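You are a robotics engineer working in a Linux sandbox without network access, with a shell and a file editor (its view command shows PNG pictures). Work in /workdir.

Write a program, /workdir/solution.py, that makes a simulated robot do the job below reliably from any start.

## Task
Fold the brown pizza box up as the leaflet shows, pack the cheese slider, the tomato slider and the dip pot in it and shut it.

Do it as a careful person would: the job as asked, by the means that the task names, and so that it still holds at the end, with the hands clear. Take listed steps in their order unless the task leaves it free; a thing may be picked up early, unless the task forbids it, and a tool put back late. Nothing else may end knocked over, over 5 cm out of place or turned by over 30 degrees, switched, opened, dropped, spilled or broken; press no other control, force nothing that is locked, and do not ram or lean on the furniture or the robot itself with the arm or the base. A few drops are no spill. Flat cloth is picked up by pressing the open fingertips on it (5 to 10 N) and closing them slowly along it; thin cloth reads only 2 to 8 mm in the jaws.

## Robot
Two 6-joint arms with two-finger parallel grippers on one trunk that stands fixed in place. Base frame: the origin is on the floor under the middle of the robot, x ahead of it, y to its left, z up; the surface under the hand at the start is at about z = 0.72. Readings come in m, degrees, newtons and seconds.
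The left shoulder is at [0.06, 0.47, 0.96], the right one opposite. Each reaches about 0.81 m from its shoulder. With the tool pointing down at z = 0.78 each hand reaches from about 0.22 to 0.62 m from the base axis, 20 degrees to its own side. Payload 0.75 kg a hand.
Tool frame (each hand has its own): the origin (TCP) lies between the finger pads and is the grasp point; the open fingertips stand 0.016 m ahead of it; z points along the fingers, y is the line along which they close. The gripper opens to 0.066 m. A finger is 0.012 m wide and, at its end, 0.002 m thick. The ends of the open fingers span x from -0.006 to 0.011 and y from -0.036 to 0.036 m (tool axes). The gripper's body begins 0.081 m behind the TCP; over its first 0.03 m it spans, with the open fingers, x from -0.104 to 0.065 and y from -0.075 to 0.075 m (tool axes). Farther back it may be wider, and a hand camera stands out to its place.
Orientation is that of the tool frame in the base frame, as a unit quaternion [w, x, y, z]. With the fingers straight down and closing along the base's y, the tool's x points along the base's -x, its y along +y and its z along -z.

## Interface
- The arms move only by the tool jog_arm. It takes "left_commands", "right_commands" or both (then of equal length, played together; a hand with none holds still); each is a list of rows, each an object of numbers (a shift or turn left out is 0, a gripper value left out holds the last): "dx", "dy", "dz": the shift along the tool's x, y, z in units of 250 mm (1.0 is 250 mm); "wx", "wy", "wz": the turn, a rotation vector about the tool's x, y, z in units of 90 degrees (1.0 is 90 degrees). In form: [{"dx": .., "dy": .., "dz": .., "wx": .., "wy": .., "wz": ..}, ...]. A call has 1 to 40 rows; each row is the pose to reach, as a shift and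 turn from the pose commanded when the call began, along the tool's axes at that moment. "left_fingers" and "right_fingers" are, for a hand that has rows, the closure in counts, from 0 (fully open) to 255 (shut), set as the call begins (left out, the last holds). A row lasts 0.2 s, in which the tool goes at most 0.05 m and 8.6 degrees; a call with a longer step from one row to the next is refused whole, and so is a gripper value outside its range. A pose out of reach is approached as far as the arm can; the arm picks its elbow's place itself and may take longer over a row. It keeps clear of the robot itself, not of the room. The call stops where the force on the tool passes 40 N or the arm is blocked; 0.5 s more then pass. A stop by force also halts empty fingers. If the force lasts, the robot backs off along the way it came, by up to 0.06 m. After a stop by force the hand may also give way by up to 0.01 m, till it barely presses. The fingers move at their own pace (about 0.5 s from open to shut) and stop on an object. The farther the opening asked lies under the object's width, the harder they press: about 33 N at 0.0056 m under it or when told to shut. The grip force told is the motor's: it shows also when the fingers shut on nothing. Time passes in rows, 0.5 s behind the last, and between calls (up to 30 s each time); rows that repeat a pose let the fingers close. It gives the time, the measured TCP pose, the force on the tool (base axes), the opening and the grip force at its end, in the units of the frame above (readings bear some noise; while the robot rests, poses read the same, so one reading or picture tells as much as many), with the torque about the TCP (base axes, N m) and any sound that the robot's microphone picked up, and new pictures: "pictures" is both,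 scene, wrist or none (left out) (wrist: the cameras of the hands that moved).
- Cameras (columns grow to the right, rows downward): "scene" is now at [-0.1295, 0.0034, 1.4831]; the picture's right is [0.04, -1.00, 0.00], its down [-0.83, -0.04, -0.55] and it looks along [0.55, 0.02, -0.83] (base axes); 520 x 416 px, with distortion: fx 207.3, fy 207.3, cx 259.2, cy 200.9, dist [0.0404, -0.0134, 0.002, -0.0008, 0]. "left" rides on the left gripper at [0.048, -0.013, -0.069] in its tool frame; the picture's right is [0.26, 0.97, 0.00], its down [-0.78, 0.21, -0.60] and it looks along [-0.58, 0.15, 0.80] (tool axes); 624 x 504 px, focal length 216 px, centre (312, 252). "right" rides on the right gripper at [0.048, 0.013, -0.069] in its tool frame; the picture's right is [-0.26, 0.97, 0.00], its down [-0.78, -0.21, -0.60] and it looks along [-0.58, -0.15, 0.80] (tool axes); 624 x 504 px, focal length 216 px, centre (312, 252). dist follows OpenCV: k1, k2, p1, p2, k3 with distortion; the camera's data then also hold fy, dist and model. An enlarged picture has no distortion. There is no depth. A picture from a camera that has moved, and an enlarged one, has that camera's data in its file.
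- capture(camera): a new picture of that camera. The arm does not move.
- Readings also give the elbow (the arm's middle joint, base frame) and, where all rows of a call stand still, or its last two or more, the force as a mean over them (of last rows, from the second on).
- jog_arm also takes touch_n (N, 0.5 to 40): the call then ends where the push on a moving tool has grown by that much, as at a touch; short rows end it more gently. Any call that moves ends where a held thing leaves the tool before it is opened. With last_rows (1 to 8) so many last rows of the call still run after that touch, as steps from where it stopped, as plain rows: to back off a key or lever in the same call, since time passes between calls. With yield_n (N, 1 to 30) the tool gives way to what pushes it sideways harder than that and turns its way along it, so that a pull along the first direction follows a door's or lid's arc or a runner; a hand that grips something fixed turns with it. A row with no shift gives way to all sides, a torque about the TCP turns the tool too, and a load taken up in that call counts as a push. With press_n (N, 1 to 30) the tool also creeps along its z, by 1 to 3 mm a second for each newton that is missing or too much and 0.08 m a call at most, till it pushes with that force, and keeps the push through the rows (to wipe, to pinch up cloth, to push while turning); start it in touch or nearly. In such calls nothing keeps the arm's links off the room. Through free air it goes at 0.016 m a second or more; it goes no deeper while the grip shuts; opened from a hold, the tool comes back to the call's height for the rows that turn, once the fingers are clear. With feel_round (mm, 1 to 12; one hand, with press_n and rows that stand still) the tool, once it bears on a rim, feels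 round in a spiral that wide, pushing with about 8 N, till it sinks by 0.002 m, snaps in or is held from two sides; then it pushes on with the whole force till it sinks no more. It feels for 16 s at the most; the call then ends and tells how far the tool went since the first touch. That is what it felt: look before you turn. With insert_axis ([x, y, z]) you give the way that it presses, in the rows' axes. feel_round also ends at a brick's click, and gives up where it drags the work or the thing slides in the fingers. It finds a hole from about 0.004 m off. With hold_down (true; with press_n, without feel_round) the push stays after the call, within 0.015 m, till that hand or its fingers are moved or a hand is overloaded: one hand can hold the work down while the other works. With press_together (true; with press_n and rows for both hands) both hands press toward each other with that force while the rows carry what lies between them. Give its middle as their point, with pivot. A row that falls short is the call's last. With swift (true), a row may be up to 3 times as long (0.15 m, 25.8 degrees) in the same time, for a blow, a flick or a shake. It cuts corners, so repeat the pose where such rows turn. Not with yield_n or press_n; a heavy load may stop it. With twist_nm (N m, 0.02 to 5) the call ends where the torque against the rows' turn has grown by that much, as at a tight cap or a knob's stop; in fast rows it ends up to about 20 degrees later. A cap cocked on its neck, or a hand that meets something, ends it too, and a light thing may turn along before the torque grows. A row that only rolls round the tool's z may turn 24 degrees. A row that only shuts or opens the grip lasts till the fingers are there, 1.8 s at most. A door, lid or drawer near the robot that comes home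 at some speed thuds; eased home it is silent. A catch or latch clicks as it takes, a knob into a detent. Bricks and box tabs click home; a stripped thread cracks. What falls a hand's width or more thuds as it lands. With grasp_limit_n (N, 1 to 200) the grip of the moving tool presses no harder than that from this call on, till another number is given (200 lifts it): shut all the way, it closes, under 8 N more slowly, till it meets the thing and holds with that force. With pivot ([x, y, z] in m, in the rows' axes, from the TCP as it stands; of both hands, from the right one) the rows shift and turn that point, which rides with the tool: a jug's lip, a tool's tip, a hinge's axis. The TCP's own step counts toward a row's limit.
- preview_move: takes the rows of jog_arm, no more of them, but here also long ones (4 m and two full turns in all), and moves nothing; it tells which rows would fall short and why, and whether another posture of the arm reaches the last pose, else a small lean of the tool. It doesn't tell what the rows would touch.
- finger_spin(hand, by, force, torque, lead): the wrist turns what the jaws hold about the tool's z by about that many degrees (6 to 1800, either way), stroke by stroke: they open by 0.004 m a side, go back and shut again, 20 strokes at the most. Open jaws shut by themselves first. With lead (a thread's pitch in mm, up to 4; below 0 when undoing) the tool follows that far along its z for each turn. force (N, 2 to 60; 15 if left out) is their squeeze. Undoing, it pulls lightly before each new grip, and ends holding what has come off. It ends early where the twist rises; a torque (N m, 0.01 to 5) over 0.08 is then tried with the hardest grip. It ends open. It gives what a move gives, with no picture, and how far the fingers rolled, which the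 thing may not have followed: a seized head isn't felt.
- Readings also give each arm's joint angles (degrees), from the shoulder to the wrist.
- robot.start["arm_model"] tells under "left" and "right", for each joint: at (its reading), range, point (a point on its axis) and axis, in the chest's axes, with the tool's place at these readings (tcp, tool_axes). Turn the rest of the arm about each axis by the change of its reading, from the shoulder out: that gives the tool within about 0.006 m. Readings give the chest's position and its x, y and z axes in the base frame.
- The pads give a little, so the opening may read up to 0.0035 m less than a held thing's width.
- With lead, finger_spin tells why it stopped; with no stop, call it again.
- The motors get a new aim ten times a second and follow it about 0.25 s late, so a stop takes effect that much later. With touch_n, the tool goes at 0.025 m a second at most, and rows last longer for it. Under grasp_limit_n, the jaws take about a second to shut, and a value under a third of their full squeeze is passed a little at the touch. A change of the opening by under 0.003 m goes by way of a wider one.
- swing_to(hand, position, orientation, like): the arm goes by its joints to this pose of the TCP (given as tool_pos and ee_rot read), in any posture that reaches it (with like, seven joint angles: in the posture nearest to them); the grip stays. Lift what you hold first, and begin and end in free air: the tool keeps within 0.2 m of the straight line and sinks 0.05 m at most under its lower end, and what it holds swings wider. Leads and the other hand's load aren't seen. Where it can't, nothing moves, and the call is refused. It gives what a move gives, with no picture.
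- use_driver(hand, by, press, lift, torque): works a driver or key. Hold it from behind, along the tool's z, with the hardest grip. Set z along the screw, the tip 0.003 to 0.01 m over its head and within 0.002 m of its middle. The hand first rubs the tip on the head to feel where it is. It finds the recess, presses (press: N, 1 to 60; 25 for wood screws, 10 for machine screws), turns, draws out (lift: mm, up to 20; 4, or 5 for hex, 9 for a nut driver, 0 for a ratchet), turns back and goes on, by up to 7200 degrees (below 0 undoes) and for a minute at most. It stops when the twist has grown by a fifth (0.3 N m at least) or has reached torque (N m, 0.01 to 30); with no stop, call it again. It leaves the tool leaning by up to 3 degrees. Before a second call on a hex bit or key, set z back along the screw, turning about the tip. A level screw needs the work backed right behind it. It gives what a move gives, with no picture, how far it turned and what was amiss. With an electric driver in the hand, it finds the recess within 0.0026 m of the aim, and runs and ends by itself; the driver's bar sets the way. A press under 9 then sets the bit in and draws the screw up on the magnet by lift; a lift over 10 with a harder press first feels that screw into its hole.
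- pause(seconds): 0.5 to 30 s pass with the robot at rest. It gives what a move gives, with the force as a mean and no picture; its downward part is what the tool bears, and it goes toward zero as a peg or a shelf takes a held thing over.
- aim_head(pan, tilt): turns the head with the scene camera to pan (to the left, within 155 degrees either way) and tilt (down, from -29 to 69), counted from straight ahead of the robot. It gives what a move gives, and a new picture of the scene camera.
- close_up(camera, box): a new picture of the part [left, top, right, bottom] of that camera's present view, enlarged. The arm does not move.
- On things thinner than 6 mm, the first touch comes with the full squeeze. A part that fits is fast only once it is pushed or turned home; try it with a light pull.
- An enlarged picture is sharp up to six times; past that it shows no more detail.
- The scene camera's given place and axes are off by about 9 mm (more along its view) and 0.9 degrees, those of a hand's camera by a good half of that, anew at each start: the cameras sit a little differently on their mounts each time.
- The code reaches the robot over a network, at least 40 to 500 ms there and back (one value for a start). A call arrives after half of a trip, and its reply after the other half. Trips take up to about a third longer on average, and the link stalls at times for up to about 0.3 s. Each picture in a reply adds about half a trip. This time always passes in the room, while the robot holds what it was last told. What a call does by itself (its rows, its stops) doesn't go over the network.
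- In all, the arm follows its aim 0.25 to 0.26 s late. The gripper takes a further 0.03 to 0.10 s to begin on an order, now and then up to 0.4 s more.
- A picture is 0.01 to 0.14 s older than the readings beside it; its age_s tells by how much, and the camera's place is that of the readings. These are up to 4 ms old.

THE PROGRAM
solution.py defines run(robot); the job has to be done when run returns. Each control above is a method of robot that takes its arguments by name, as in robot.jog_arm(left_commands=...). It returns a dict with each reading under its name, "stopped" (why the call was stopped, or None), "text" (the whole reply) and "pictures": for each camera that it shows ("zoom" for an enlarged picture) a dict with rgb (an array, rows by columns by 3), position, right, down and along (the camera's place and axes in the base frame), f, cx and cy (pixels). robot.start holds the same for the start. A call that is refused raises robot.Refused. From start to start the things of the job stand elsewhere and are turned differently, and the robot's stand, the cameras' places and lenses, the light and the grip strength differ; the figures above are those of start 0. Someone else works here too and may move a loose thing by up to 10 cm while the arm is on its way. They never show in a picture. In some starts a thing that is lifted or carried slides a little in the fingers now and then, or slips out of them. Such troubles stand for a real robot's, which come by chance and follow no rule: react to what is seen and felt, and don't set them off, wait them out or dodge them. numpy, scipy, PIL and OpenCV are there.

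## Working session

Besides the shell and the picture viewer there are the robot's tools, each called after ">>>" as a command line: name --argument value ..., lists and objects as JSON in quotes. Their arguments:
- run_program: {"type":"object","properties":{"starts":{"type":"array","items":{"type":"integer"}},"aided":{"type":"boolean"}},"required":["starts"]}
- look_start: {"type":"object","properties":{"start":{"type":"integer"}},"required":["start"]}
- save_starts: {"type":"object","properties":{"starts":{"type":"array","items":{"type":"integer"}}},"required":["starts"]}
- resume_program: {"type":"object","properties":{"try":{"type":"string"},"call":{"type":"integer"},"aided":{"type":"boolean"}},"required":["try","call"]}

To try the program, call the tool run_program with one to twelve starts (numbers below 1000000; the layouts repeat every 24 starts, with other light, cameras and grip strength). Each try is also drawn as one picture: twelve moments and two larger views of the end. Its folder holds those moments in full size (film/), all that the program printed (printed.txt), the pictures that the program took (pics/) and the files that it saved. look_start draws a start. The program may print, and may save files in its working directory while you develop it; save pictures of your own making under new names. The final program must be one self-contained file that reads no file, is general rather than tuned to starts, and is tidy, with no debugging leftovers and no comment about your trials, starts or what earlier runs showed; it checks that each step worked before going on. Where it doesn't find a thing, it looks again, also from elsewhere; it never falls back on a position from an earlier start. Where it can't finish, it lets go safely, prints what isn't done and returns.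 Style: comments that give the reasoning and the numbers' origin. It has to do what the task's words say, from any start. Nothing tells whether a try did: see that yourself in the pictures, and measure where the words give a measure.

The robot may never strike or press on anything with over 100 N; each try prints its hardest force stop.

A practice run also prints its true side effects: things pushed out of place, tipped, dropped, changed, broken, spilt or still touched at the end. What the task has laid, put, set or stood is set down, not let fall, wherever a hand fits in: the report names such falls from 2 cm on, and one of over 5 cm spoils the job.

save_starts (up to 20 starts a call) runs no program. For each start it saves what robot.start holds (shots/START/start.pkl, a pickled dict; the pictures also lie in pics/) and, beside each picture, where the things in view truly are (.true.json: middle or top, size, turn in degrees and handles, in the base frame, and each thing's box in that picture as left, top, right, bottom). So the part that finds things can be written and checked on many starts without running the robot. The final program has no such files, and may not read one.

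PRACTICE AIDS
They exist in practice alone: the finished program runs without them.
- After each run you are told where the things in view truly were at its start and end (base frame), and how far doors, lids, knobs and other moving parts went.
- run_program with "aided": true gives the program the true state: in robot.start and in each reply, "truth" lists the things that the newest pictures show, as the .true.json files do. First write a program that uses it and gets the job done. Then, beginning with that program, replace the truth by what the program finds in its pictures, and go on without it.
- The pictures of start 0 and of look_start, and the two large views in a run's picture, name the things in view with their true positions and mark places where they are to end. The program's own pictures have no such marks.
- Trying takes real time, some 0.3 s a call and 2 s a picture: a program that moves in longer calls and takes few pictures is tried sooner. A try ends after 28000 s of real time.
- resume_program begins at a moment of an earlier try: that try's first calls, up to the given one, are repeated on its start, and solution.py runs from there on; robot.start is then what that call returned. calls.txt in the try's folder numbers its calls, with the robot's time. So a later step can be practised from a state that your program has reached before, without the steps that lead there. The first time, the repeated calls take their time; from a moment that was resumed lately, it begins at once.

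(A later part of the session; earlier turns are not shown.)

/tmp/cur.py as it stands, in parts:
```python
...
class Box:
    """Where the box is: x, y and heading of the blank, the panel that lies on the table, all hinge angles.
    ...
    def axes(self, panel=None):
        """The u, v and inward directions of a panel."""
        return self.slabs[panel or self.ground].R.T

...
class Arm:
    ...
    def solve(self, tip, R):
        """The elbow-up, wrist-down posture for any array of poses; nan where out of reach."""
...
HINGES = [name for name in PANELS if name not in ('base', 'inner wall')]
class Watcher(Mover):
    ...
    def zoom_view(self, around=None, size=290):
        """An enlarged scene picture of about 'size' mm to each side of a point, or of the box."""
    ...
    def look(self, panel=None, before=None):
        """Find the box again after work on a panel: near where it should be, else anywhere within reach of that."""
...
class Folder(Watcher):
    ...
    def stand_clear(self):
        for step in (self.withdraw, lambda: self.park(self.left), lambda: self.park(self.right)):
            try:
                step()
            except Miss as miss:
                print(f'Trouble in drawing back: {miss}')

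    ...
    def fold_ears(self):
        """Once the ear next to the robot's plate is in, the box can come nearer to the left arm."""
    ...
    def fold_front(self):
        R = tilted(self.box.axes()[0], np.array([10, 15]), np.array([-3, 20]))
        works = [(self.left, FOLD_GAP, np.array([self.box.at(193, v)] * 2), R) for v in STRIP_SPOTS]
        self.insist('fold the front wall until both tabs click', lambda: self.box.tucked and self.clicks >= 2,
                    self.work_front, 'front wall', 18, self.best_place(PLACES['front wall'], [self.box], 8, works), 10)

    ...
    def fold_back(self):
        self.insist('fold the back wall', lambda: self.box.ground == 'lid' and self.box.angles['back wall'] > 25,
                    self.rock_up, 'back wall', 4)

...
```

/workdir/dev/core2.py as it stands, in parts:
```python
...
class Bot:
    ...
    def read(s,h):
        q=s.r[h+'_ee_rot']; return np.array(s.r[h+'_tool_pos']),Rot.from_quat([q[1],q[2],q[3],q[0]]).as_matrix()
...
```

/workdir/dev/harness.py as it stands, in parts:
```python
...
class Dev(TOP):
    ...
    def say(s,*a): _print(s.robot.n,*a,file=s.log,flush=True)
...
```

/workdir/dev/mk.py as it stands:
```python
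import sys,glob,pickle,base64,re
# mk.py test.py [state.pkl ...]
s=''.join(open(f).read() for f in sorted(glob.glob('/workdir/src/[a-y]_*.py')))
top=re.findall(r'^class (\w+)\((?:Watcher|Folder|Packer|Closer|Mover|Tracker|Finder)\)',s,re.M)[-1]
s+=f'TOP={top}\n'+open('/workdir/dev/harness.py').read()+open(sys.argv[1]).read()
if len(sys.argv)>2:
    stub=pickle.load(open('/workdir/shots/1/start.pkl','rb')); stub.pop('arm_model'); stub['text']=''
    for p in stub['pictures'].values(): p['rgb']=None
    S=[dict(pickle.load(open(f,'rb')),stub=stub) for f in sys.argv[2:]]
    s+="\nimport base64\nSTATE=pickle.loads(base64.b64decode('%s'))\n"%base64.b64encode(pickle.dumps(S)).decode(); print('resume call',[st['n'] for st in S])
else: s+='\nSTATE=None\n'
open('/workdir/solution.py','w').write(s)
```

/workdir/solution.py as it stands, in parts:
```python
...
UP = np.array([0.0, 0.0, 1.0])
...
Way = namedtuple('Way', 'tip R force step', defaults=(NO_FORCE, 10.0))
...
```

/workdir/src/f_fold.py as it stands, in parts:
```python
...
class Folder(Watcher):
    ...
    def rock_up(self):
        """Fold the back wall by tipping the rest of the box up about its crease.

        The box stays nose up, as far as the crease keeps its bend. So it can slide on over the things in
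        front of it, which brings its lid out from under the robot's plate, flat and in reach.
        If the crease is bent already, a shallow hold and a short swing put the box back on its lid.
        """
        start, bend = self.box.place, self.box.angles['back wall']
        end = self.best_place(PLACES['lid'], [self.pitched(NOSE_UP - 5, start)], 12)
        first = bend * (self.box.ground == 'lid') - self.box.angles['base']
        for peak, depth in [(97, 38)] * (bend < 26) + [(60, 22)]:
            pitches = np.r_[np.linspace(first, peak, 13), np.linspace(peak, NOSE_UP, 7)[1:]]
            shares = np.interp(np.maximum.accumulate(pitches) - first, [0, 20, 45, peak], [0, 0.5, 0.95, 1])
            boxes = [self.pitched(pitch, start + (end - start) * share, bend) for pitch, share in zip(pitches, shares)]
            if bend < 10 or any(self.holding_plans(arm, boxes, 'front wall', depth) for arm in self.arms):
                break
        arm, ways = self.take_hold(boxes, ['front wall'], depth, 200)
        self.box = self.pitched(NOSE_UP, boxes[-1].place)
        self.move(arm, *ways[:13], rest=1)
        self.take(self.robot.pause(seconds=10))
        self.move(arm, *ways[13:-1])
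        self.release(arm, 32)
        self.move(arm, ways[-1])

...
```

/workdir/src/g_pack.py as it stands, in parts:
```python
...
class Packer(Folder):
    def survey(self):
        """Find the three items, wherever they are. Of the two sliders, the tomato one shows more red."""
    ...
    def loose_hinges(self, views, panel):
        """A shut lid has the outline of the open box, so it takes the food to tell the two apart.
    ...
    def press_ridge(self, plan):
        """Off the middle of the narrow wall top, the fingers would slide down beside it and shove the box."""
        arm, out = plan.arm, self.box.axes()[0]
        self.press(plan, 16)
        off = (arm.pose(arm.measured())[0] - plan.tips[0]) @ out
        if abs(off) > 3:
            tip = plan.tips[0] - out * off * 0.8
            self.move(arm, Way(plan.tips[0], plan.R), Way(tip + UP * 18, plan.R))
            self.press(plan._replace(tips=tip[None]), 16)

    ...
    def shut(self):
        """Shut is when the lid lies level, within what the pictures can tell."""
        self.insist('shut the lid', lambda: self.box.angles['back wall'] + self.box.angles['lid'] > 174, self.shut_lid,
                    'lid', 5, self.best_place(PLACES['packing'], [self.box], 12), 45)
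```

```bash
cd /workdir; ls runs/061_start242/state_* ; cat > dev/t8.py <<'E'
CAP=4000
def test(d):
    n=d.robot.n
    if n==174:
        d.look('side+'); d.fold_ears(); d.fold_front()
    elif n==271:
        d.fold_front()
    elif n==549:
        d.survey(); d.shut(); d.stand_clear()
    elif n==511+38+1000: pass
    d.say('DONE')
E
python3 dev/mk.py dev/t8.py runs/061_start256/state_174.pkl runs/061_start247/state_271.pkl runs/061_start252/state_549.pkl
```

```text
runs/061_start242/state_148.pkl
runs/061_start242/state_199.pkl
runs/061_start242/state_232.pkl
runs/061_start242/state_251.pkl
runs/061_start242/state_270.pkl
runs/061_start242/state_354.pkl
runs/061_start242/state_371.pkl
runs/061_start242/state_395.pkl
runs/061_start242/state_420.pkl
runs/061_start242/state_94.pkl
runs/061_start242/state_cal.pkl
resume call [174, 271, 549]
```

>>> resume_program --try "061_start252" --call 549 --aided true

```text
start 252: the program ran to its end; ended at 1377 s after 30 calls; force stops 0; side effects: none; picture: runs/062_start252/film.png
truly, at the start (base frame, m): brown pizza box middle [0.381, -0.203, 0.721], turned 123.0 degrees; cheese slider middle [0.552, 0.136, 0.745], turned 160.0 degrees; brown pizza box inside top [0.379, -0.204, 0.723], turned 123.0 degrees; tomato slider middle [0.522, 0.053, 0.745], turned -160.0 degrees; dip pot middle [0.583, 0.218, 0.738], turned 160.0 degrees; brown pizza box right side middle [0.314, -0.099, 0.721], turned to 0.0 degrees (shut 90.0, open 0.0); brown pizza box front wall middle [0.481, -0.139, 0.721], turned to -0.0 degrees (shut 90.0, open 0.0); brown pizza box back wall middle [0.28, -0.267, 0.721], turned to -0.0 degrees (shut 90.0, open 0.0); brown pizza box wall top middle [0.507, -0.122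, 0.721], turned to -0.0 degrees (shut 90.0, open 0.0); brown pizza box right front ear middle [0.413, -0.035, 0.721], turned to -0.0 degrees (shut 90.0, open 0.0); brown pizza box left side middle [0.448, -0.308, 0.721], turned to 0.0 degrees (shut 90.0, open 0.0); brown pizza box right back ear middle [0.215, -0.162, 0.721], turned to 0.0 degrees (shut 90.0, open 0.0); brown pizza box inner wall middle [0.533, -0.106, 0.721], turned to -0.0 degrees (shut 90.0, open 0.0); brown pizza box left front ear middle [0.547, -0.245, 0.721], turned to -0.0 degrees (shut 90.0, open 0.0); brown pizza box left back ear middle [0.348, -0.371, 0.721], turned to 0.0 degrees (shut 90.0, open 0.0); order tray middle [0.552, 0.136, 0.724], turned 160.0 degrees
truly, at the end (base frame, m): brown pizza box middle [0.36, -0.108, 0.721], turned 159.0 degrees; brown pizza box inside top [0.36, -0.11, 0.723], turned 159.0 degrees; pizza box leaflet middle [0.482, -0.514, 0.853], turned -132.0 degrees; brown pizza box back wall middle [0.328, -0.194, 0.749], turned to 88.2 degrees (shut 90.0, open 0.0); brown pizza box lid middle [0.358, -0.114, 0.775], turned to 92.9 degrees (shut 90.0, open 0.0); brown pizza box left lid wing middle [0.445, -0.143, 0.753], turned to 92.1 degrees (shut 90.0, open 0.0); brown pizza box left side middle [0.451, -0.142, 0.749], turned to 89.4 degrees (shut 90.0, open 0.0); brown pizza box right lid wing middle [0.274, -0.079, 0.753], turned to 93.6 degrees (shut 90.0, open 0.0); brown pizza box right side middle [0.27, -0.074, 0.749], turned to 90.2 degrees (shut 90.0, open 0.0)
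truly, parts that move: brown pizza box right side turns from 90 (shut) to 0 (open) degrees: 0 at the start, -0.1 to 147.8 on the way, 90.2 at the end; brown pizza box front wall turns from 90 (shut) to 0 (open) degrees: -0 at the start, -1.3 to 91.6 on the way, 89.5 at the end; brown pizza box back wall turns from 90 (shut) to 0 (open) degrees: -0 at the start, -0.5 to 89.8 on the way, 88.2 at the end; brown pizza box wall top turns from 90 (shut) to 0 (open) degrees: -0 at the start, -0.3 to 97.4 on the way, 82 at the end; brown pizza box right front ear turns from 90 (shut) to 0 (open) degrees: -0 at the start, -31.8 to 155.1 on the way, 89.6 at the end; brown pizza box left side turns from 90 (shut) to 0 (open) degrees: 0 at the start, 0 to 142.5 on the way, 89.4 at the end; brown pizza box right back ear turns from 90 (shut) to 0 (open) degrees: 0 at the start, -31.7 to 155.7 on the way, 89.6 at the end; brown pizza box inner wall turns from 90 (shut) to 0 (open) degrees: -0 at the start, -0 to 103.7 on the way, 97.2 at the end
```

>>> resume_program --try "061_start247" --call 271 --aided true

```text
start 247: the program ran to its end; ended at 841 s after 84 calls; force stops 1, the hardest at 40 N; side effects: none; picture: runs/063_start247/film.png
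truly, at the start (base frame, m): brown pizza box middle [0.337, -0.239, 0.721], turned 141.0 degrees; cheese slider middle [0.486, 0.049, 0.745], turned 31.0 degrees; brown pizza box inside top [0.336, -0.24, 0.723], turned 141.0 degrees; tomato slider middle [0.441, 0.125, 0.745], turned 71.0 degrees; dip pot middle [0.531, -0.026, 0.738], turned 31.0 degrees; pizza box leaflet middle [0.43, -0.511, 0.853], turned -133.0 degrees; order tray middle [0.486, 0.049, 0.724], turned 31.0 degrees; brown pizza box left side middle [0.433, -0.318, 0.721], turned to 0.0 degrees (shut 90.0, open 0.0); brown pizza box right front ear middle [0.316, -0.07, 0.721], turned to -0.0 degrees (shut 90.0, open 0.0); brown pizza box left back ear middle [0.359, -0.409, 0.721], turned to 0.0 degrees (shut 90.0, open 0.0); brown pizza box left front ear middle [0.508, -0.227, 0.721], turned to -0.0 degrees (shut 90.0, open 0.0); brown pizza box inner wall middle [0.452, -0.1, 0.721], turned to -0.0 degrees (shut 90.0, open 0.0); brown pizza box back wall middle [0.262, -0.331, 0.721], turned to -0.0 degrees (shut 90.0, open 0.0); brown pizza box wall top middle [0.433, -0.123, 0.721], turned to -0.0 degrees (shut 90.0, open 0.0); brown pizza box front wall middle [0.413, -0.147, 0.721], turned to -0.0 degrees (shut 90.0, open 0.0); yellow t-shirt middle [0.675, -0.29, 0.764], its own corners (two of the hem, then the upper outer ends) [[0.614, -0.362, 0.723], [0.669, -0.269, 0.722], [0.708, -0.438, 0.732], [0.584, -0.296, 0.721]], the middle of its top edge [0.775, -0.235, 0.724], 12% lying open
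truly, at the end (base frame, m): brown pizza box middle [0.321, -0.202, 0.722], turned 139.0 degrees; cheese slider middle [0.49, 0.051, 0.745], turned 33.0 degrees; brown pizza box inside top [0.32, -0.203, 0.723], turned 139.0 degrees; tomato slider middle [0.442, 0.125, 0.745], turned 73.0 degrees; dip pot middle [0.538, -0.022, 0.738], turned 33.0 degrees; brown pizza box wall top middle [0.379, -0.135, 0.777], turned to 80.0 degrees (shut 90.0, open 0.0); brown pizza box front wall middle [0.381, -0.132, 0.749], turned to 89.6 degrees (shut 90.0, open 0.0); brown pizza box inner wall middle [0.377, -0.138, 0.751], turned to 99.2 degrees (shut 90.0, open 0.0); brown pizza box right side middle [0.248, -0.139, 0.749], turned to 89.8 degrees (shut 90.0, open 0.0); order tray middle [0.49, 0.051, 0.724], turned 33.0 degrees; brown pizza box right back ear middle [0.211, -0.227, 0.749], turned to 85.7 degrees (shut 90.0, open 0.0); brown pizza box left back ear middle [0.314, -0.314, 0.749], turned to 87.7 degrees (shut 90.0, open 0.0); brown pizza box left side middle [0.395, -0.265, 0.749], turned to 89.5 degrees (shut 90.0, open 0.0); brown pizza box back wall middle [0.244, -0.292, 0.722], turned to -0.0 degrees (shut 90.0, open 0.0); brown pizza box lid middle [0.169, -0.379, 0.721], turned to 0.0 degrees (shut 90.0, open 0.0); brown pizza box left lid wing middle [0.253, -0.456, 0.722], turned to 0.3 degrees (shut 90.0, open 0.0)
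truly, parts that move: brown pizza box left side turns from 90 (shut) to 0 (open) degrees: 0 at the start, 0 to 143.9 on the way, 89.5 at the end; brown pizza box right front ear turns from 90 (shut) to 0 (open) degrees: -0 at the start, -29.8 to 156.3 on the way, 89.6 at the end; brown pizza box left back ear turns from 90 (shut) to 0 (open) degrees: 0 at the start, -17.6 to 156 on the way, 87.7 at the end; brown pizza box left front ear turns from 90 (shut) to 0 (open) degrees: -0 at the start, -17.3 to 154.7 on the way, 89.6 at the end; brown pizza box inner wall turns from 90 (shut) to 0 (open) degrees: -0 at the start, -0 to 109.4 on the way, 99.2 at the end; brown pizza box back wall turns from 90 (shut) to 0 (open) degrees: -0 at the start, -0.6 to 0.3 on the way, -0 at the end; brown pizza box wall top turns from 90 (shut) to 0 (open) degrees: -0 at the start, -0.4 to 96.5 on the way, 80 at the end; brown pizza box front wall turns from 90 (shut) to 0 (open) degrees: -0 at the start, -0.1 to 91.4 on the way, 89.6 at the end
```

```bash
cd /workdir; for d in $(ls -d runs/* | tail -2); do echo == $d; cut -c1-170 $d/log.txt | head -120; done
```

```text
== runs/062_start252
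550    survey ['[-2 0]', '[-2 1]', '[-1 -9]'] ['[42 22]', '[0 -54]', '[-46 17]'] tray None
550 STEP shut the lid
550 team apart 48: r 24 at [-253 -30] z [-17 2] | l 15 at [89 80] z [-6 -57]
555    l tip [89 82 57] err [0 2 -3] ff [0 0 -16] F [-2 -2 8] gap 0.0 grip 25.5
560    r tip [66 -33 144] err [-0 -3 -9] ff [1 -0 -1] F [-10 3 -0] gap 66.1 grip 0.0
561    r tip [63 -32 124] err [2 -2 -7] ff [1 0 -1] F [6 -2 1] gap 66.1 grip 0.0
562    r tip [54 -32 105] err [1 -2 -6] ff [-0 0 -1] F [-0 1 2] gap 66.1 grip 0.0
563    r tip [46 -33 97] err [-2 -3 -6] ff [-2 -0 -1] F [-7 4 1] gap 62.3 grip 0.8
564    r tip [42 -33 93] err [-3 -3 -6] ff [-4 -0 -1] F [-5 4 2] gap 57.7 grip 1.1
565    r tip [39 -33 91] err [-3 -3 -5] ff [-5 -0 -1] F [-5 4 2] gap 53.2 grip 0.7
566    r tip [44 -34 81] err [-2 -4 -6] ff [-6 -0 -1] F [3 -0 4] gap 53.2 grip 2.8
567    r tip [47 -33 71] err [-3 -3 -7] ff [-6 -0 -1] F [12 -2 0] gap 55.3 grip 2.6
568    r tip [47 -35 70] err [-3 -5 -8] ff [0 0 -1] F [0 -0 -1] gap 66.1 grip 0.1
570    r tip [59 -34 54] err [-1 -4 -4] ff [0 0 -10] F [1 1 14] gap 65.5 grip 0.0
572    r tip [58 -34 101] err [-2 -4 -9] ff [0 0 0] F [-0 1 -3] gap 66.1 grip 0.0
577    L BAD [0.94] [366 -101 70] b BE+=90 BE-=90 BW=88 F=87 FE+=90 FE-=90 FW=90 IW=97 L=93 S+=90 S-=89 WT=82 W+=94 W-=92 | err [ 0.2 -0.7  0.1] F-11 FE+-3 S-+5 FE-+3
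577 STATE 577 t=1364
579 DONE
579 END t=1377 cpu 8
== runs/063_start247
271 STEP fold the front wall until both tabs click
271 hold 31 right
276    r tip [-7 -97 33] err [1 1 0] ff [0 0 0] F [1 -2 7] gap 2.4 grip 13.9
277    r tip [-7 -93 33] err [-1 0 0] ff [0 0 0] F [-3 0 2] gap 2.4 grip 13.4
284    L [0.79] [315 -203 49] b BE+=86 BE-=88 FE+=86 FE-=87 S+=83 S-=86 | err [0.6 0.2 0.3] 
284 team apart 32: l 21 at [193 82] z [-25 -29] | r 28 at [-19 62] z [8 41]
288    r tip [-20 62 3] err [-2 0 -1] ff [0 0 -24] F [-5 -1 25] gap 0.0 grip 16.3
291    l tip [183 91 4] err [-3 0 1] ff [-13 0 -5] F [17 8 6] gap 43.2 grip 6.3
292    l tip [178 88 34] err [1 1 -1] ff [-7 -0 -2] F [10 -1 -1] gap 42.4 grip 4.4
293    l tip [65 85 78] err [-7 3 4] ff [-3 0 0] F [5 7 2] gap 40.8 grip 1.1
301    L [0.79] [315 -202 49] b FE+=94 FE-=93 FW=52 IW=7 WT=16 | err [-1.  -0.7 -0. ] FE+-3
301 team apart 32: l 24 at [184 50] z [-6 -41] | r 30 at [-45 -20] z [4 -24]
305    r tip [-45 -20 4] err [-0 -0 -0] ff [0 0 -24] F [-3 0 21] gap 0.0 grip 16.6
310    l tip [102 48 78] err [4 -2 -1] ff [0 0 -1] F [4 7 2] gap 56.0 grip 0.1
311    l tip [91 48 69] err [5 -2 0] ff [0 0 -2] F [5 9 5] gap 56.0 grip 0.0
312    l tip [85 46 60] err [5 -4 2] ff [0 0 -3] F [3 5 6] gap 56.0 grip 0.1
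313    l tip [80 46 55] err [6 -4 3] ff [0 0 -3] F [5 9 7] gap 49.2 grip 0.4
314    l tip [78 46 56] err [-2 -4 3] ff [0 0 -5] F [-1 -5 6] gap 39.2 grip 2.0
315    l tip [83 47 56] err [-1 -3 2] ff [0 0 -7] F [-2 -8 4] gap 29.2 grip 1.5
316    l tip [84 47 53] err [0 -3 4] ff [0 0 -10] F [0 1 10] gap 28.4 grip 3.6
317    l tip [83 48 46] err [-1 -2 2] ff [0 0 -10] F [-1 -2 8] gap 26.8 grip 1.5
318 | stopped in row 3 (left hand): the held thing left the tool; the commanded pose is now the measured one
319 | stopped in row 1 (left hand): the held thing left the tool; the commanded pose is now the measured one
320    l tip [83 53 34] err [-1 3 -3] ff [0 0 -8] F [-2 -4 2] gap 26.4 grip 3.2
321    l tip [83 52 31] err [0 2 3] ff [0 0 -5] F [3 7 5] gap 25.6 grip 2.1
322    l tip [81 48 24] err [0 -2 7] ff [0 0 -2] F [4 9 5] gap 26.4 grip 2.3
323    l tip [80 49 13] err [-0 -1 4] ff [0 0 -3] F [2 4 4] gap 28.8 grip 1.9
324    l tip [84 49 13] err [2 -1 1] ff [0 0 3] F [-5 -10 -8] gap 20.4 grip 19.3
325    l tip [88 49 13] err [2 -1 1] ff [3 -0 3] F [-6 -4 -7] gap 12.4 grip 18.7
326    l tip [91 48 13] err [1 -2 1] ff [5 0 3] F [-12 -8 -11] gap 8.8 grip 19.9
328    l tip [91 49 13] err [-1 -1 3] ff [0 0 -10] F [-1 -2 5] gap 9.2 grip 11.6
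329    l tip [91 49 13] err [-1 -1 3] ff [0 0 -18] F [-3 -2 11] gap 9.2 grip 10.6
338    L [0.8] [317 -199 49] b FE+=90 FE-=90 FW=90 IW=101 S+=90 S-=90 WT=78 | err [ 0.6 -0.4 -0.1] S+-4
338 hold 31 right
344    r tip [89 1 13] err [1 0 1] ff [0 0 0] F [-3 1 1] gap 8.4 grip 21.8
345    r tip [89 0 13] err [1 0 1] ff [0 0 0] F [-2 1 1] gap 8.8 grip 11.4
346 | heard: click, click
346    r tip [89 0 12] err [1 0 1] ff [0 0 -10] F [2 1 10] gap 8.8 grip 10.8
347    r tip [89 0 11] err [1 0 1] ff [0 0 -18] F [4 0 12] gap 8.8 grip 10.5
355    L [0.83] [318 -199 49] b IW=99 WT=80 | err [ 0.6 -0.6 -0.1] S+-3
355 STATE 355 t=839
355 DONE
355 END t=839 cpu 22
```

```bash
cd /workdir; cat dev/crash.py; cat /tmp/crash2.py | head -40
```

```text
# runs solution.py against an ideal kinematic robot, to catch crashes before a remote run
import sys,os,pickle,copy
src=open('/workdir/solution.py').read(); G={}; exec(compile(src,'/workdir/solution.py','exec'),G); globals().update(G)
os.makedirs('/tmp/dry',exist_ok=True); os.chdir('/tmp/dry')
class Ideal:
    Refused=RuntimeError
    def __init__(s):
        s.start=pickle.load(open('/workdir/shots/%s/start.pkl'%(sys.argv[1] if len(sys.argv)>1 else 1),'rb')); s.start['t']=float(bool(STATE)); s.r=dict(s.start,text='',truth=[]); s.arms={h:Arm(h) for h in('left','right')}; s.pose={}
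        for k,h in enumerate(s.arms):
            w,x,y,z=s.r[h+'_ee_rot']; s.put(h,*(STATE[0]['arms'][k]['sent'] if STATE else (np.array(s.r[h+'_tool_pos'])*1000,Rotation.from_quat([x,y,z,w]).as_matrix())))
    def put(s,h,p,R):
        s.pose[h]=p,R; a=s.arms[h]; q=a.solve(p+R@TIP,R)
        if not np.isfinite(q).all(): print('command out of reach',h); return
        s.r[h+'_tool_pos']=list(p/1000); s.r[h+'_ee_rot']=list(np.roll(Rotation.from_matrix(R).as_quat(),1)); s.r[h+'_joint angles']=list(np.insert(np.degrees(q*a.signs),2,0))
    def jog_arm(s,**k):
        for h in s.arms:
            if h+'_commands' in k:
                c=k[h+'_commands'][-1]; p,R=s.pose[h]; s.put(h,p+R@[c['dx'],c['dy'],c['dz']]*250,R@turn(np.array([c['wx'],c['wy'],c['wz']])*np.pi/2))
            if h+'_fingers' in k: s.r[h+'_finger_gap']=np.interp(k[h+'_fingers'],[0,80,160,255],[.066,.045,.024,.002])
        s.r['t']+=0.9+0.2*max(len(k.get(h+'_commands',[])) for h in s.arms); return dict(s.r)
    def pause(s,seconds): s.r['t']+=seconds; return dict(s.r)
    def aim_head(s,**k): return dict(s.r)
    def capture(s,camera): return dict(s.r)
    def close_up(s,camera,box): return dict(s.r,pictures={'zoom':s.start['pictures']['scene']})
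import json,glob
def truths(n):
    T={}
    for f in glob.glob(f'/workdir/shots/{n}/pics/*.true.json'):
        for t in json.load(open(f))['things']: T.setdefault(t['name'],t)
    return T
D=G['Dev']; n0=int(sys.argv[1]) if len(sys.argv)>1 else 1
D.locate=lambda s,views,box,panel,reach:(box.folded({n:np.float64(a)+12*(n[:4]=='wing' and 70<a<86) for n,a in box.angles.items()}),0.9)
fit0=D.fit; D.fit=lambda s,views,box,*a,**k:(box,s.errors,0.9)
G['find_leaflet']=lambda *a:known_things(truths(n0))['leaflet']; G['slide_box']=lambda v,b,*a:b
def survey(s):
    if 'dip pot' not in s.things: s.things.update(known_things(truths(n0)))
D.survey=survey; D.spot=lambda s,arm,name:s.things[name].t
tabs=D.push_tabs
def push_tabs(s): tabs(s); s.clicks+=2
D.push_tabs=push_tabs
G['Dev'].check_edge=G['Dev'].check_held=lambda *a:None
import builtins; G['run'](Ideal()); print=builtins.print; L=open('log.txt').read().split('\n'); print('\n'.join(l[:200] for l in L[-int(os.environ.get('N',12)):]))
s=open('/workdir/dev/crash.py').read()
s=s.replace("fit0=D.fit;","""loc0=D.locate; say0=D.say
def say(s,*a):
    say0(s,*a)
    if a[0]=='TIPPING': s.fall=True
def loc(s,views,box,panel,reach):
    if getattr(s,'fall',0):
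        if box.angles['base']!=-7: return box,0.2
        s.fall=False
    return loc0(s,views,box,panel,reach)
D.locate=loc; D.say=say
fit0=D.fit;""")
exec(s)
```

```bash
cd /workdir; cat > dev/t9.py <<'E'
CAP=9000
def test(d):
    R=d.robot._r
    if d.robot.n==549:
        press=d.press; done=[]
        def p(plan,f):
            press(plan,f)
            if not done: done.append(1); plan.arm.read=plan.arm.solve(plan.tips[0]+d.box.axes()[0]*5,plan.R)-plan.arm.offsets
        d.press=p
        att=d.attempt
        def a(*k): att(*k); R.r['right_grip_force']=3.0
        d.attempt=a
        d.shut(); d.stand_clear()
        for name in (None,*HINGES): d.say(name,d.loose_hinges([d.zoom_view()],name))
    else:
        d.box=Box(d.box.place,'base',d.box.angles|{'base':-7,'back wall':22}); d.fold_back(); d.say(d.box.angles['back wall'],d.box.ground)
    d.say('DONE')
E
python3 dev/mk.py dev/t9.py runs/061_start252/state_549.pkl; N=900 OMP_NUM_THREADS=1 timeout 100 python3 dev/crash.py 12 | cut -c1-170| grep -v "r tip \[" | tail -40
python3 dev/mk.py dev/t9.py runs/061_start242/state_420.pkl; N=900 OMP_NUM_THREADS=1 timeout 60 python3 dev/crash.py 2 | cut -c1-170 | tail
cat dev/t1.py
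```

```text
resume call [549]
549 STEP shut the lid
549 team apart 48: r 24 at [-253 -30] z [-17 2] | l 15 at [89 80] z [-6 -57]
554    l tip [98 95 40] err [9 15 -20] ff [0 0 -16] F [-0 -0 0] gap 2.0 grip 0.1
559    l tip [103 90 30] err [18 10 -31] ff [0 0 -16] F [-0 -0 0] gap 2.0 grip 0.1
572 miss Trouble on the way to shut the lid: the flap has not gone in
578    L [] [ 366.9 -101.6   70.5] b FW=90 WT=75 BW=48 L=40 F=67 S+=92 FE+=87 BE+=91 W+=95 S-=91 FE-=92 BE-=90 W-=94
578 team apart 48: r 30 at [-102 -30] z [-17 -1] | l 15 at [89 80] z [-16 -57]
582    l tip [95 93 35] err [6 13 -26] ff [0 0 -16] F [-0 -0 0] gap 2.0 grip 0.1
587    l tip [103 91 29] err [19 11 -32] ff [0 0 -16] F [-0 -0 0] gap 2.0 grip 0.1
608    L [] [ 366.9 -101.6   70.5] b FW=90 WT=75 BW=90 L=90 F=90 S+=92 FE+=87 BE+=91 W+=95 S-=91 FE-=92 BE-=90 W-=94
608 STATE 608 t=134
611 None []
612 front wall [{'front wall': range(0, 71, 5), 'wall top': range(0, 73, 6)}]
613 wall top [{'wall top': range(0, 112, 3)}]
614 back wall [{'back wall': range(0, 112, 3)}]
615 lid [{'back wall': range(35, 96, 6), 'lid': range(0, 95, 5)}, {'flap': range(40, 112, 4)}]
616 flap [{'flap': range(0, 112, 3)}]
617 side+ [{'side+': range(0, 112, 3)}, {'front ear+': range(-42, 6, 3)}, {'back ear+': range(-42, 6, 3)}]
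618 front ear+ [{'front ear+': range(-44, 112, 3)}]
619 back ear+ [{'back ear+': range(-44, 112, 3)}]
620 wing+ [{'wing+': range(0, 112, 3)}]
621 side- [{'side-': range(0, 112, 3)}, {'front ear-': range(-42, 6, 3)}, {'back ear-': range(-42, 6, 3)}]
622 front ear- [{'front ear-': range(-44, 112, 3)}]
623 back ear- [{'back ear-': range(-44, 112, 3)}]
624 wing- [{'wing-': range(0, 112, 3)}]
624 DONE
624 END t=143 cpu 4

resume call [420]
420 STEP fold the back wall
420 hold 20 left
425    l tip [95 44 39] err [7 -5 5] ff [0 0 0] F [0 1 -0] gap 2.0 grip 0.0
426    l tip [-30 44 181] err [0 -5 8] ff [0 0 0] F [0 1 -0] gap 2.0 grip 0.0
435    L [] [518.  -4.  46.] l FW=90 WT=75 BW=36 S+=89 FE+=92 BE+=90 W+=96 S-=89 FE-=92 BE-=90 W-=91
435 STATE 435 t=40
435 36.0 lid
435 DONE
435 END t=40 cpu 2

def test(d):
    d.rescue=False
    if not STATE: d.begin()
    else: d.look()
    A=lambda k:d.box.angles[k]
    if A('front wall')<80:
        if A('back ear+')<30: d.fold_sides()
        if A('front wall')<8: d.fold_ears()
        d.fold_front()
    if A('wing+')<80 or d.box.ground=='lid':
        d.fold_back()
        d.fold_lid(); d.stand()
    d.pack(); d.shut(); d.stand_clear()
```

```bash
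cd /workdir; python3 - <<'E'
def sub(f,a,b):
    s=open(f).read(); assert s.count(a)==1,(f,a,s.count(a)); open(f,'w').write(s.replace(a,b))
sub('src/g_pack.py','Way(tip + UP * 18, plan.R))','Way(tip + UP * 45, plan.R))')
E
python3 dev/mk.py dev/t9.py runs/061_start252/state_549.pkl; N=900 OMP_NUM_THREADS=1 timeout 100 python3 dev/crash.py 12 | cut -c1-170| grep -v "r tip \[" | head -9
python3 dev/mk.py dev/t1.py; N=900 OMP_NUM_THREADS=1 timeout 150 python3 dev/crash.py 7 | grep -E "miss|STEP|END|Error|line" | cut -c1-150 | tail -40
cat src/[a-z]_*.py > solution.py; python3 -m py_compile solution.py; awk 'length>120' solution.py; python3 -m pyflakes solution.py 2>&1 | head; grep -nE "open\(|truth|pickle|start [0-9]|trial|debug" solution.py; diff /tmp/final_v1.py solution.py | grep -c '^[<>]'
```

```text
resume call [549]
549 STEP shut the lid
549 team apart 48: r 24 at [-253 -30] z [-17 2] | l 15 at [89 80] z [-6 -57]
554    l tip [98 95 40] err [9 15 -20] ff [0 0 -16] F [-0 -0 0] gap 2.0 grip 0.1
559    l tip [96 84 45] err [11 4 -15] ff [0 0 -16] F [-0 -0 0] gap 2.0 grip 0.1
572 miss Trouble on the way to shut the lid: the flap has not gone in
578    L [] [ 366.9 -101.6   70.5] b FW=90 WT=75 BW=48 L=40 F=67 S+=92 FE+=87 BE+=91 W+=95 S-=91 FE-=92 BE-=90 W-=94
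578 team apart 48: r 30 at [-102 -30] z [-17 -1] | l 15 at [89 80] z [-16 -57]
582    l tip [95 93 35] err [6 13 -26] ff [0 0 -16] F [-0 -0 0] gap 2.0 grip 0.1
587    l tip [97 85 44] err [13 5 -17] ff [0 0 -16] F [-0 -0 0] gap 2.0 grip 0.1
40 STEP fold the side-
80 STEP fold the side+
135 STEP fold the back ear+
154 STEP fold the front ear+
186 STEP fold the front ear-
205 STEP fold the back ear-
224 STEP fold the front wall until both tabs click
303 STEP fold the back wall
  File "/workdir/solution.py", line 2270, in insist
    def insist(s,what,*a,**k): s.say('STEP',what); super().insist(what,*a,**k); s.saves=getattr(s,'saves',0)+1; s.save('%d'%s.robot.n)
  File "/workdir/solution.py", line 1261, in insist
  File "/workdir/solution.py", line 2272, in attempt
  File "/workdir/solution.py", line 1269, in attempt
  File "/workdir/solution.py", line 1863, in rock_up
TypeError: can't multiply sequence by non-int of type 'numpy.bool'
303 END t=664 cpu 32
python3.13: No module named pyflakes
126
```

```bash
cd /workdir; python3 - <<'E'
def sub(f,a,b):
    s=open(f).read(); assert s.count(a)==1,(f,a,s.count(a)); open(f,'w').write(s.replace(a,b))
sub('src/f_fold.py','for peak, depth in [(97, 38)] * (bend < 26) + [(60, 22)]:','for peak, depth in [(97, 38), (60, 22)] if bend < 26 else [(60, 22)]:')
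E
sed -i 's/^def test(d):/def test(d):\n    d.robot._r.r["right_grip_force"]=3.0/' dev/t1.py
python3 dev/mk.py dev/t1.py; N=900 OMP_NUM_THREADS=1 timeout 200 python3 dev/crash.py 7 | grep -E "miss|STEP|END|Error|line" | cut -c1-150 | tail -14
sed -i '/right_grip_force/d' dev/t1.py
cat src/[a-z]_*.py > solution.py; python3 -m py_compile solution.py; awk 'length>120' solution.py; grep -nE "open\(|truth|pickle|start [0-9]|trial|debug" solution.py; diff /tmp/final_v1.py solution.py
```

```text
80 STEP fold the side+
135 STEP fold the back ear+
154 STEP fold the front ear+
186 STEP fold the front ear-
205 STEP fold the back ear-
224 STEP fold the front wall until both tabs click
303 STEP fold the back wall
319 STEP fold the wing-
342 STEP fold the wing+
365 STEP fold the flap
405 STEP fold the wing+
405 STEP put the box on its base
471 STEP shut the lid
504 END t=1106 cpu 73
182c182
<     While it is carried, 'tip' turns all of it nose down about the back wall's foot.
---
>     The base has no hinge; its angle tips all of the box nose down about the back wall's foot.
185c185
<     def __init__(self, place, ground='base', angles=None, tip=0.0):
---
>     def __init__(self, place, ground='base', angles=None):
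197c197
<         tipped = heading @ rot(1, np.radians(tip))
---
>         tipped = heading @ rot(1, np.radians(self.angles['base']))
948,958d947
< def loose_hinges(panel):
<     """The hinges that work on a panel may have bent, in the order to search them, and the angles to try."""
<     if panel == 'front wall':       # unless it is tucked in, it springs back into these ranges
<         return [{'front wall': range(0, 71, 5), 'wall top': range(0, 73, 6)}]
<     if panel == 'lid':
<         return [{'back wall': range(35, 96, 6), 'lid': range(0, 95, 5)}, {'flap': range(40, 112, 4)}]
<     ears = [name for name in PANELS if PANELS[name].parent == panel and 'ear' in name]
<     return ([{panel: range(-20 if 'ear' in panel else 0, 112, 3)}] if panel else []) + [
<         {ear: range(-21, 6, 3)} for ear in ears]
< 
< 
974a964
>         self.peaks = {}         # how far each crease has been bent
1052a1043,1053
>     def loose_hinges(self, views, panel):
>         """The hinges that work on a panel may have bent, in the order to search them, and the angles to try."""
>         if panel is None:
>             return []
>         if panel == 'front wall':       # unless it is tucked in, it springs back into these ranges
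>             return [{'front wall': range(0, 71, 5), 'wall top': range(0, 73, 6)}]
>         if 'ear' in panel:              # it cannot have gone far in before a hand has turned it
>             return [{panel: range(-44, 112 if panel in self.peaks else 60, 3)}]
>         return [{panel: range(0, 112, 3)}] + [
>             {ear: range(-42, 6, 3)} for ear in PANELS if PANELS[ear].parent == panel and 'ear' in ear]
> 
1060c1061,1062
<         for ranges in loose_hinges(panel):
---
>         tipped = bool(box.angles['base'])
>         for ranges in self.loose_hinges(views, 'back wall') * tipped + self.loose_hinges(views, panel):
1065c1067
<         box, _, share = self.fit(views, box, (8, 5, 3), hinges)
---
>         box, _, share = self.fit(views, box, (8, 5, 3), hinges + ['base'] * tipped)
1102c1104,1107
<         guesses += [Box(box.place, 'lid' if box.ground == 'base' else 'base', box.angles)
---
>         # From its lid it may have rocked forward, with its nose onto the table, the tray or the food.
>         fallen = [Box(box.place, 'base', box.angles | {'base': -pitch})
>                   for box in guesses[:1] if box.ground == 'lid' for pitch in (1, 7, 13, 19, 25)]
>         guesses += [Box(box.place, 'lid' if box.ground == 'base' else 'base', box.angles | {'base': 0})
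1108a1114,1115
>             if max(share for _, share in found) < 0.62:
>                 found += [self.locate(views, box, panel, reach) for box in fallen for reach in (30, 100)]
1244d1250
<         self.peaks = {}             # how far each crease has been bent
1266a1273,1275
>         if (before.ground, self.box.ground) == ('lid', 'base') and panel != 'back wall':
>             print('The box has rocked forward off its lid.')
>             self.fold_back()
1269c1278,1281
<         """Take all push off both hands, loosen their hold and lift them the way that is freest."""
---
>         """Take all push off both hands, loosen their hold and lift them the way that is freest.
> 
>         Where there is room, shut fingers that bear on the box go last, so that the other hand cannot take it along.
>         """
1283a1296,1300
>         for arm in self.arms:
>             holder = self.other(arm)
>             if len(paths) == 2 and arm.gap > holder.gap == 0 and arm_to_arm(
>                     arm.balls(np.array([q for q, _ in paths[arm]])), holder.balls()).min() > 5:
>                 self.play({arm: paths.pop(arm)})
1634d1650
<         self.move(arm, *[way for _, way in steps], gap=0, rest=1, grasp_limit_n=200)
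1635a1652
>         self.move(arm, *[way for _, way in steps], gap=0, rest=1, grasp_limit_n=200)
1734c1751,1754
<             if gap < 45 and (arm.pose(arm.measured())[0] - way.tip) @ out > 3:
---
>             trail = (arm.pose(arm.measured())[0] - way.tip) @ out
>             if trail > 20:      # a wall top that bends holds the hand back by 16 mm at most
>                 raise Miss('the wall top does not give')
>             if gap < 45 and trail > 3:
1784c1804
<         self.insist(f'fold the {name}', lambda: self.box.angles[name] > least, lambda: how(name, rest), name, 9,
---
>         self.insist(f'fold the {name}', lambda: self.box.angles[name] > least, lambda: how(name, rest), name, 14,
1830c1850,1851
<         return Box(place, 'lid', self.box.angles | {'back wall': max(pitch, bend), 'lid': 0}, max(bend - pitch, 0))
---
>         angles = {'base': max(bend - pitch, 0), 'back wall': max(pitch, bend), 'lid': 0}
>         return Box(place, 'lid', self.box.angles | angles)
1836a1858
>         If the crease is bent already, a shallow hold and a short swing put the box back on its lid.
1838c1860
<         start, bend, peak = self.box.place, self.box.angles['back wall'], 97
---
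>         start, bend = self.box.place, self.box.angles['back wall']
1840,1844c1862,1870
<         pitches = np.r_[np.linspace(bend * (self.box.ground == 'lid'), peak, 13), np.linspace(peak, NOSE_UP, 7)[1:]]
<         shares = np.interp(np.maximum.accumulate(pitches) - pitches[0], [0, 20, 45, peak], [0, 0.5, 0.95, 1])
<         boxes = [self.pitched(pitch, start + (end - start) * share, bend) for pitch, share in zip(pitches, shares)]
<         arm, ways = self.take_hold(boxes, ['front wall'], 38, 200)
<         self.box = boxes[-1]
---
>         first = bend * (self.box.ground == 'lid') - self.box.angles['base']
>         for peak, depth in [(97, 38), (60, 22)] if bend < 26 else [(60, 22)]:
>             pitches = np.r_[np.linspace(first, peak, 13), np.linspace(peak, NOSE_UP, 7)[1:]]
>             shares = np.interp(np.maximum.accumulate(pitches) - first, [0, 20, 45, peak], [0, 0.5, 0.95, 1])
>             boxes = [self.pitched(pitch, start + (end - start) * share, bend) for pitch, share in zip(pitches, shares)]
>             if bend < 10 or any(self.holding_plans(arm, boxes, 'front wall', depth) for arm in self.arms):
>                 break
>         arm, ways = self.take_hold(boxes, ['front wall'], depth, 200)
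>         self.box = self.pitched(NOSE_UP, boxes[-1].place)
1896c1922
<             shape = Box(start, 'lid', self.box.angles, pitch * share)
---
>             shape = self.box.folded({'base': pitch * share})
1898c1924
<             boxes.append(Box(place, 'lid', self.box.angles, pitch * share))
---
>             boxes.append(shape.moved(place))
1938c1964
< def find_item(views, item, foot, reach, taken=()):
---
> def find_item(views, item, foot, reach, taken=(), least=0.3):
1948c1974
<         if step > 2 and contrast < 0.3:
---
>         if step > 2 and contrast < least:
2079a2106,2115
>     def loose_hinges(self, views, panel):
>         """A shut lid has the outline of the open box, so it takes the food to tell the two apart.
> 
>         The food shows with a contrast near 1, the lid's red print with under 0.4.
>         """
>         if panel != 'lid':
>             return super().loose_hinges(views, panel)
>         hidden = all(find_item(views[:1], ITEMS[name], self.things[name].t, 40, least=0.7) is None for name in ITEMS)
>         return [{'back wall': range(35, 96, 6), 'lid': range(0, 95 if hidden else 70, 5)}, {'flap': range(40, 112, 4)}]
> 
2100a2137,2146
>     def press_ridge(self, plan):
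>         """Off the middle of the narrow wall top, the fingers would slide down beside it and shove the box."""
>         arm, out = plan.arm, self.box.axes()[0]
>         self.press(plan, 16)
>         off = (arm.pose(arm.measured())[0] - plan.tips[0]) @ out
>         if abs(off) > 3:
>             tip = plan.tips[0] - out * off * 0.8
>             self.move(arm, Way(plan.tips[0], plan.R), Way(tip + UP * 45, plan.R))
>             self.press(plan._replace(tips=tip[None]), 16)
> 
2111c2157
<                             self.ridge_plans(self.left, 90, (80, 86), [self.box, steps[-1][0]])))
---
>                             self.ridge_plans(self.left, 89, (80, 86), [self.box, steps[-1][0]])))
2115,2116c2161,2162
<         self.press(hold, 16)
<         first = steps[0][1]
---
>         self.press_ridge(hold)
>         first, wide_open = steps[0][1], self.box.angles['lid'] < 70
2121a2168,2173
>         # Bent in, the flap pushes the jaws apart with 2 N or more. Else the lid would bend it back on the wall top.
>         if wide_open and self.reply[arm.name + '_grip_force'] < 1:
>             ways = [Way(way.tip, way.R) for _, way, _ in steps[:8:-1]]
>             self.move(arm, *ways, Way(ways[-1].tip + UP * 70, ways[-1].R), gap=FULL_GAP)
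>             self.box = self.box.folded({'back wall': rest_after(90), 'lid': rest_after(78)})
>             raise Miss('the flap has not gone in')
2136c2188
<                     'lid', 3, self.best_place(PLACES['packing'], [self.box], 12), 45)
---
>                     'lid', 5, self.best_place(PLACES['packing'], [self.box], 12), 45)
```

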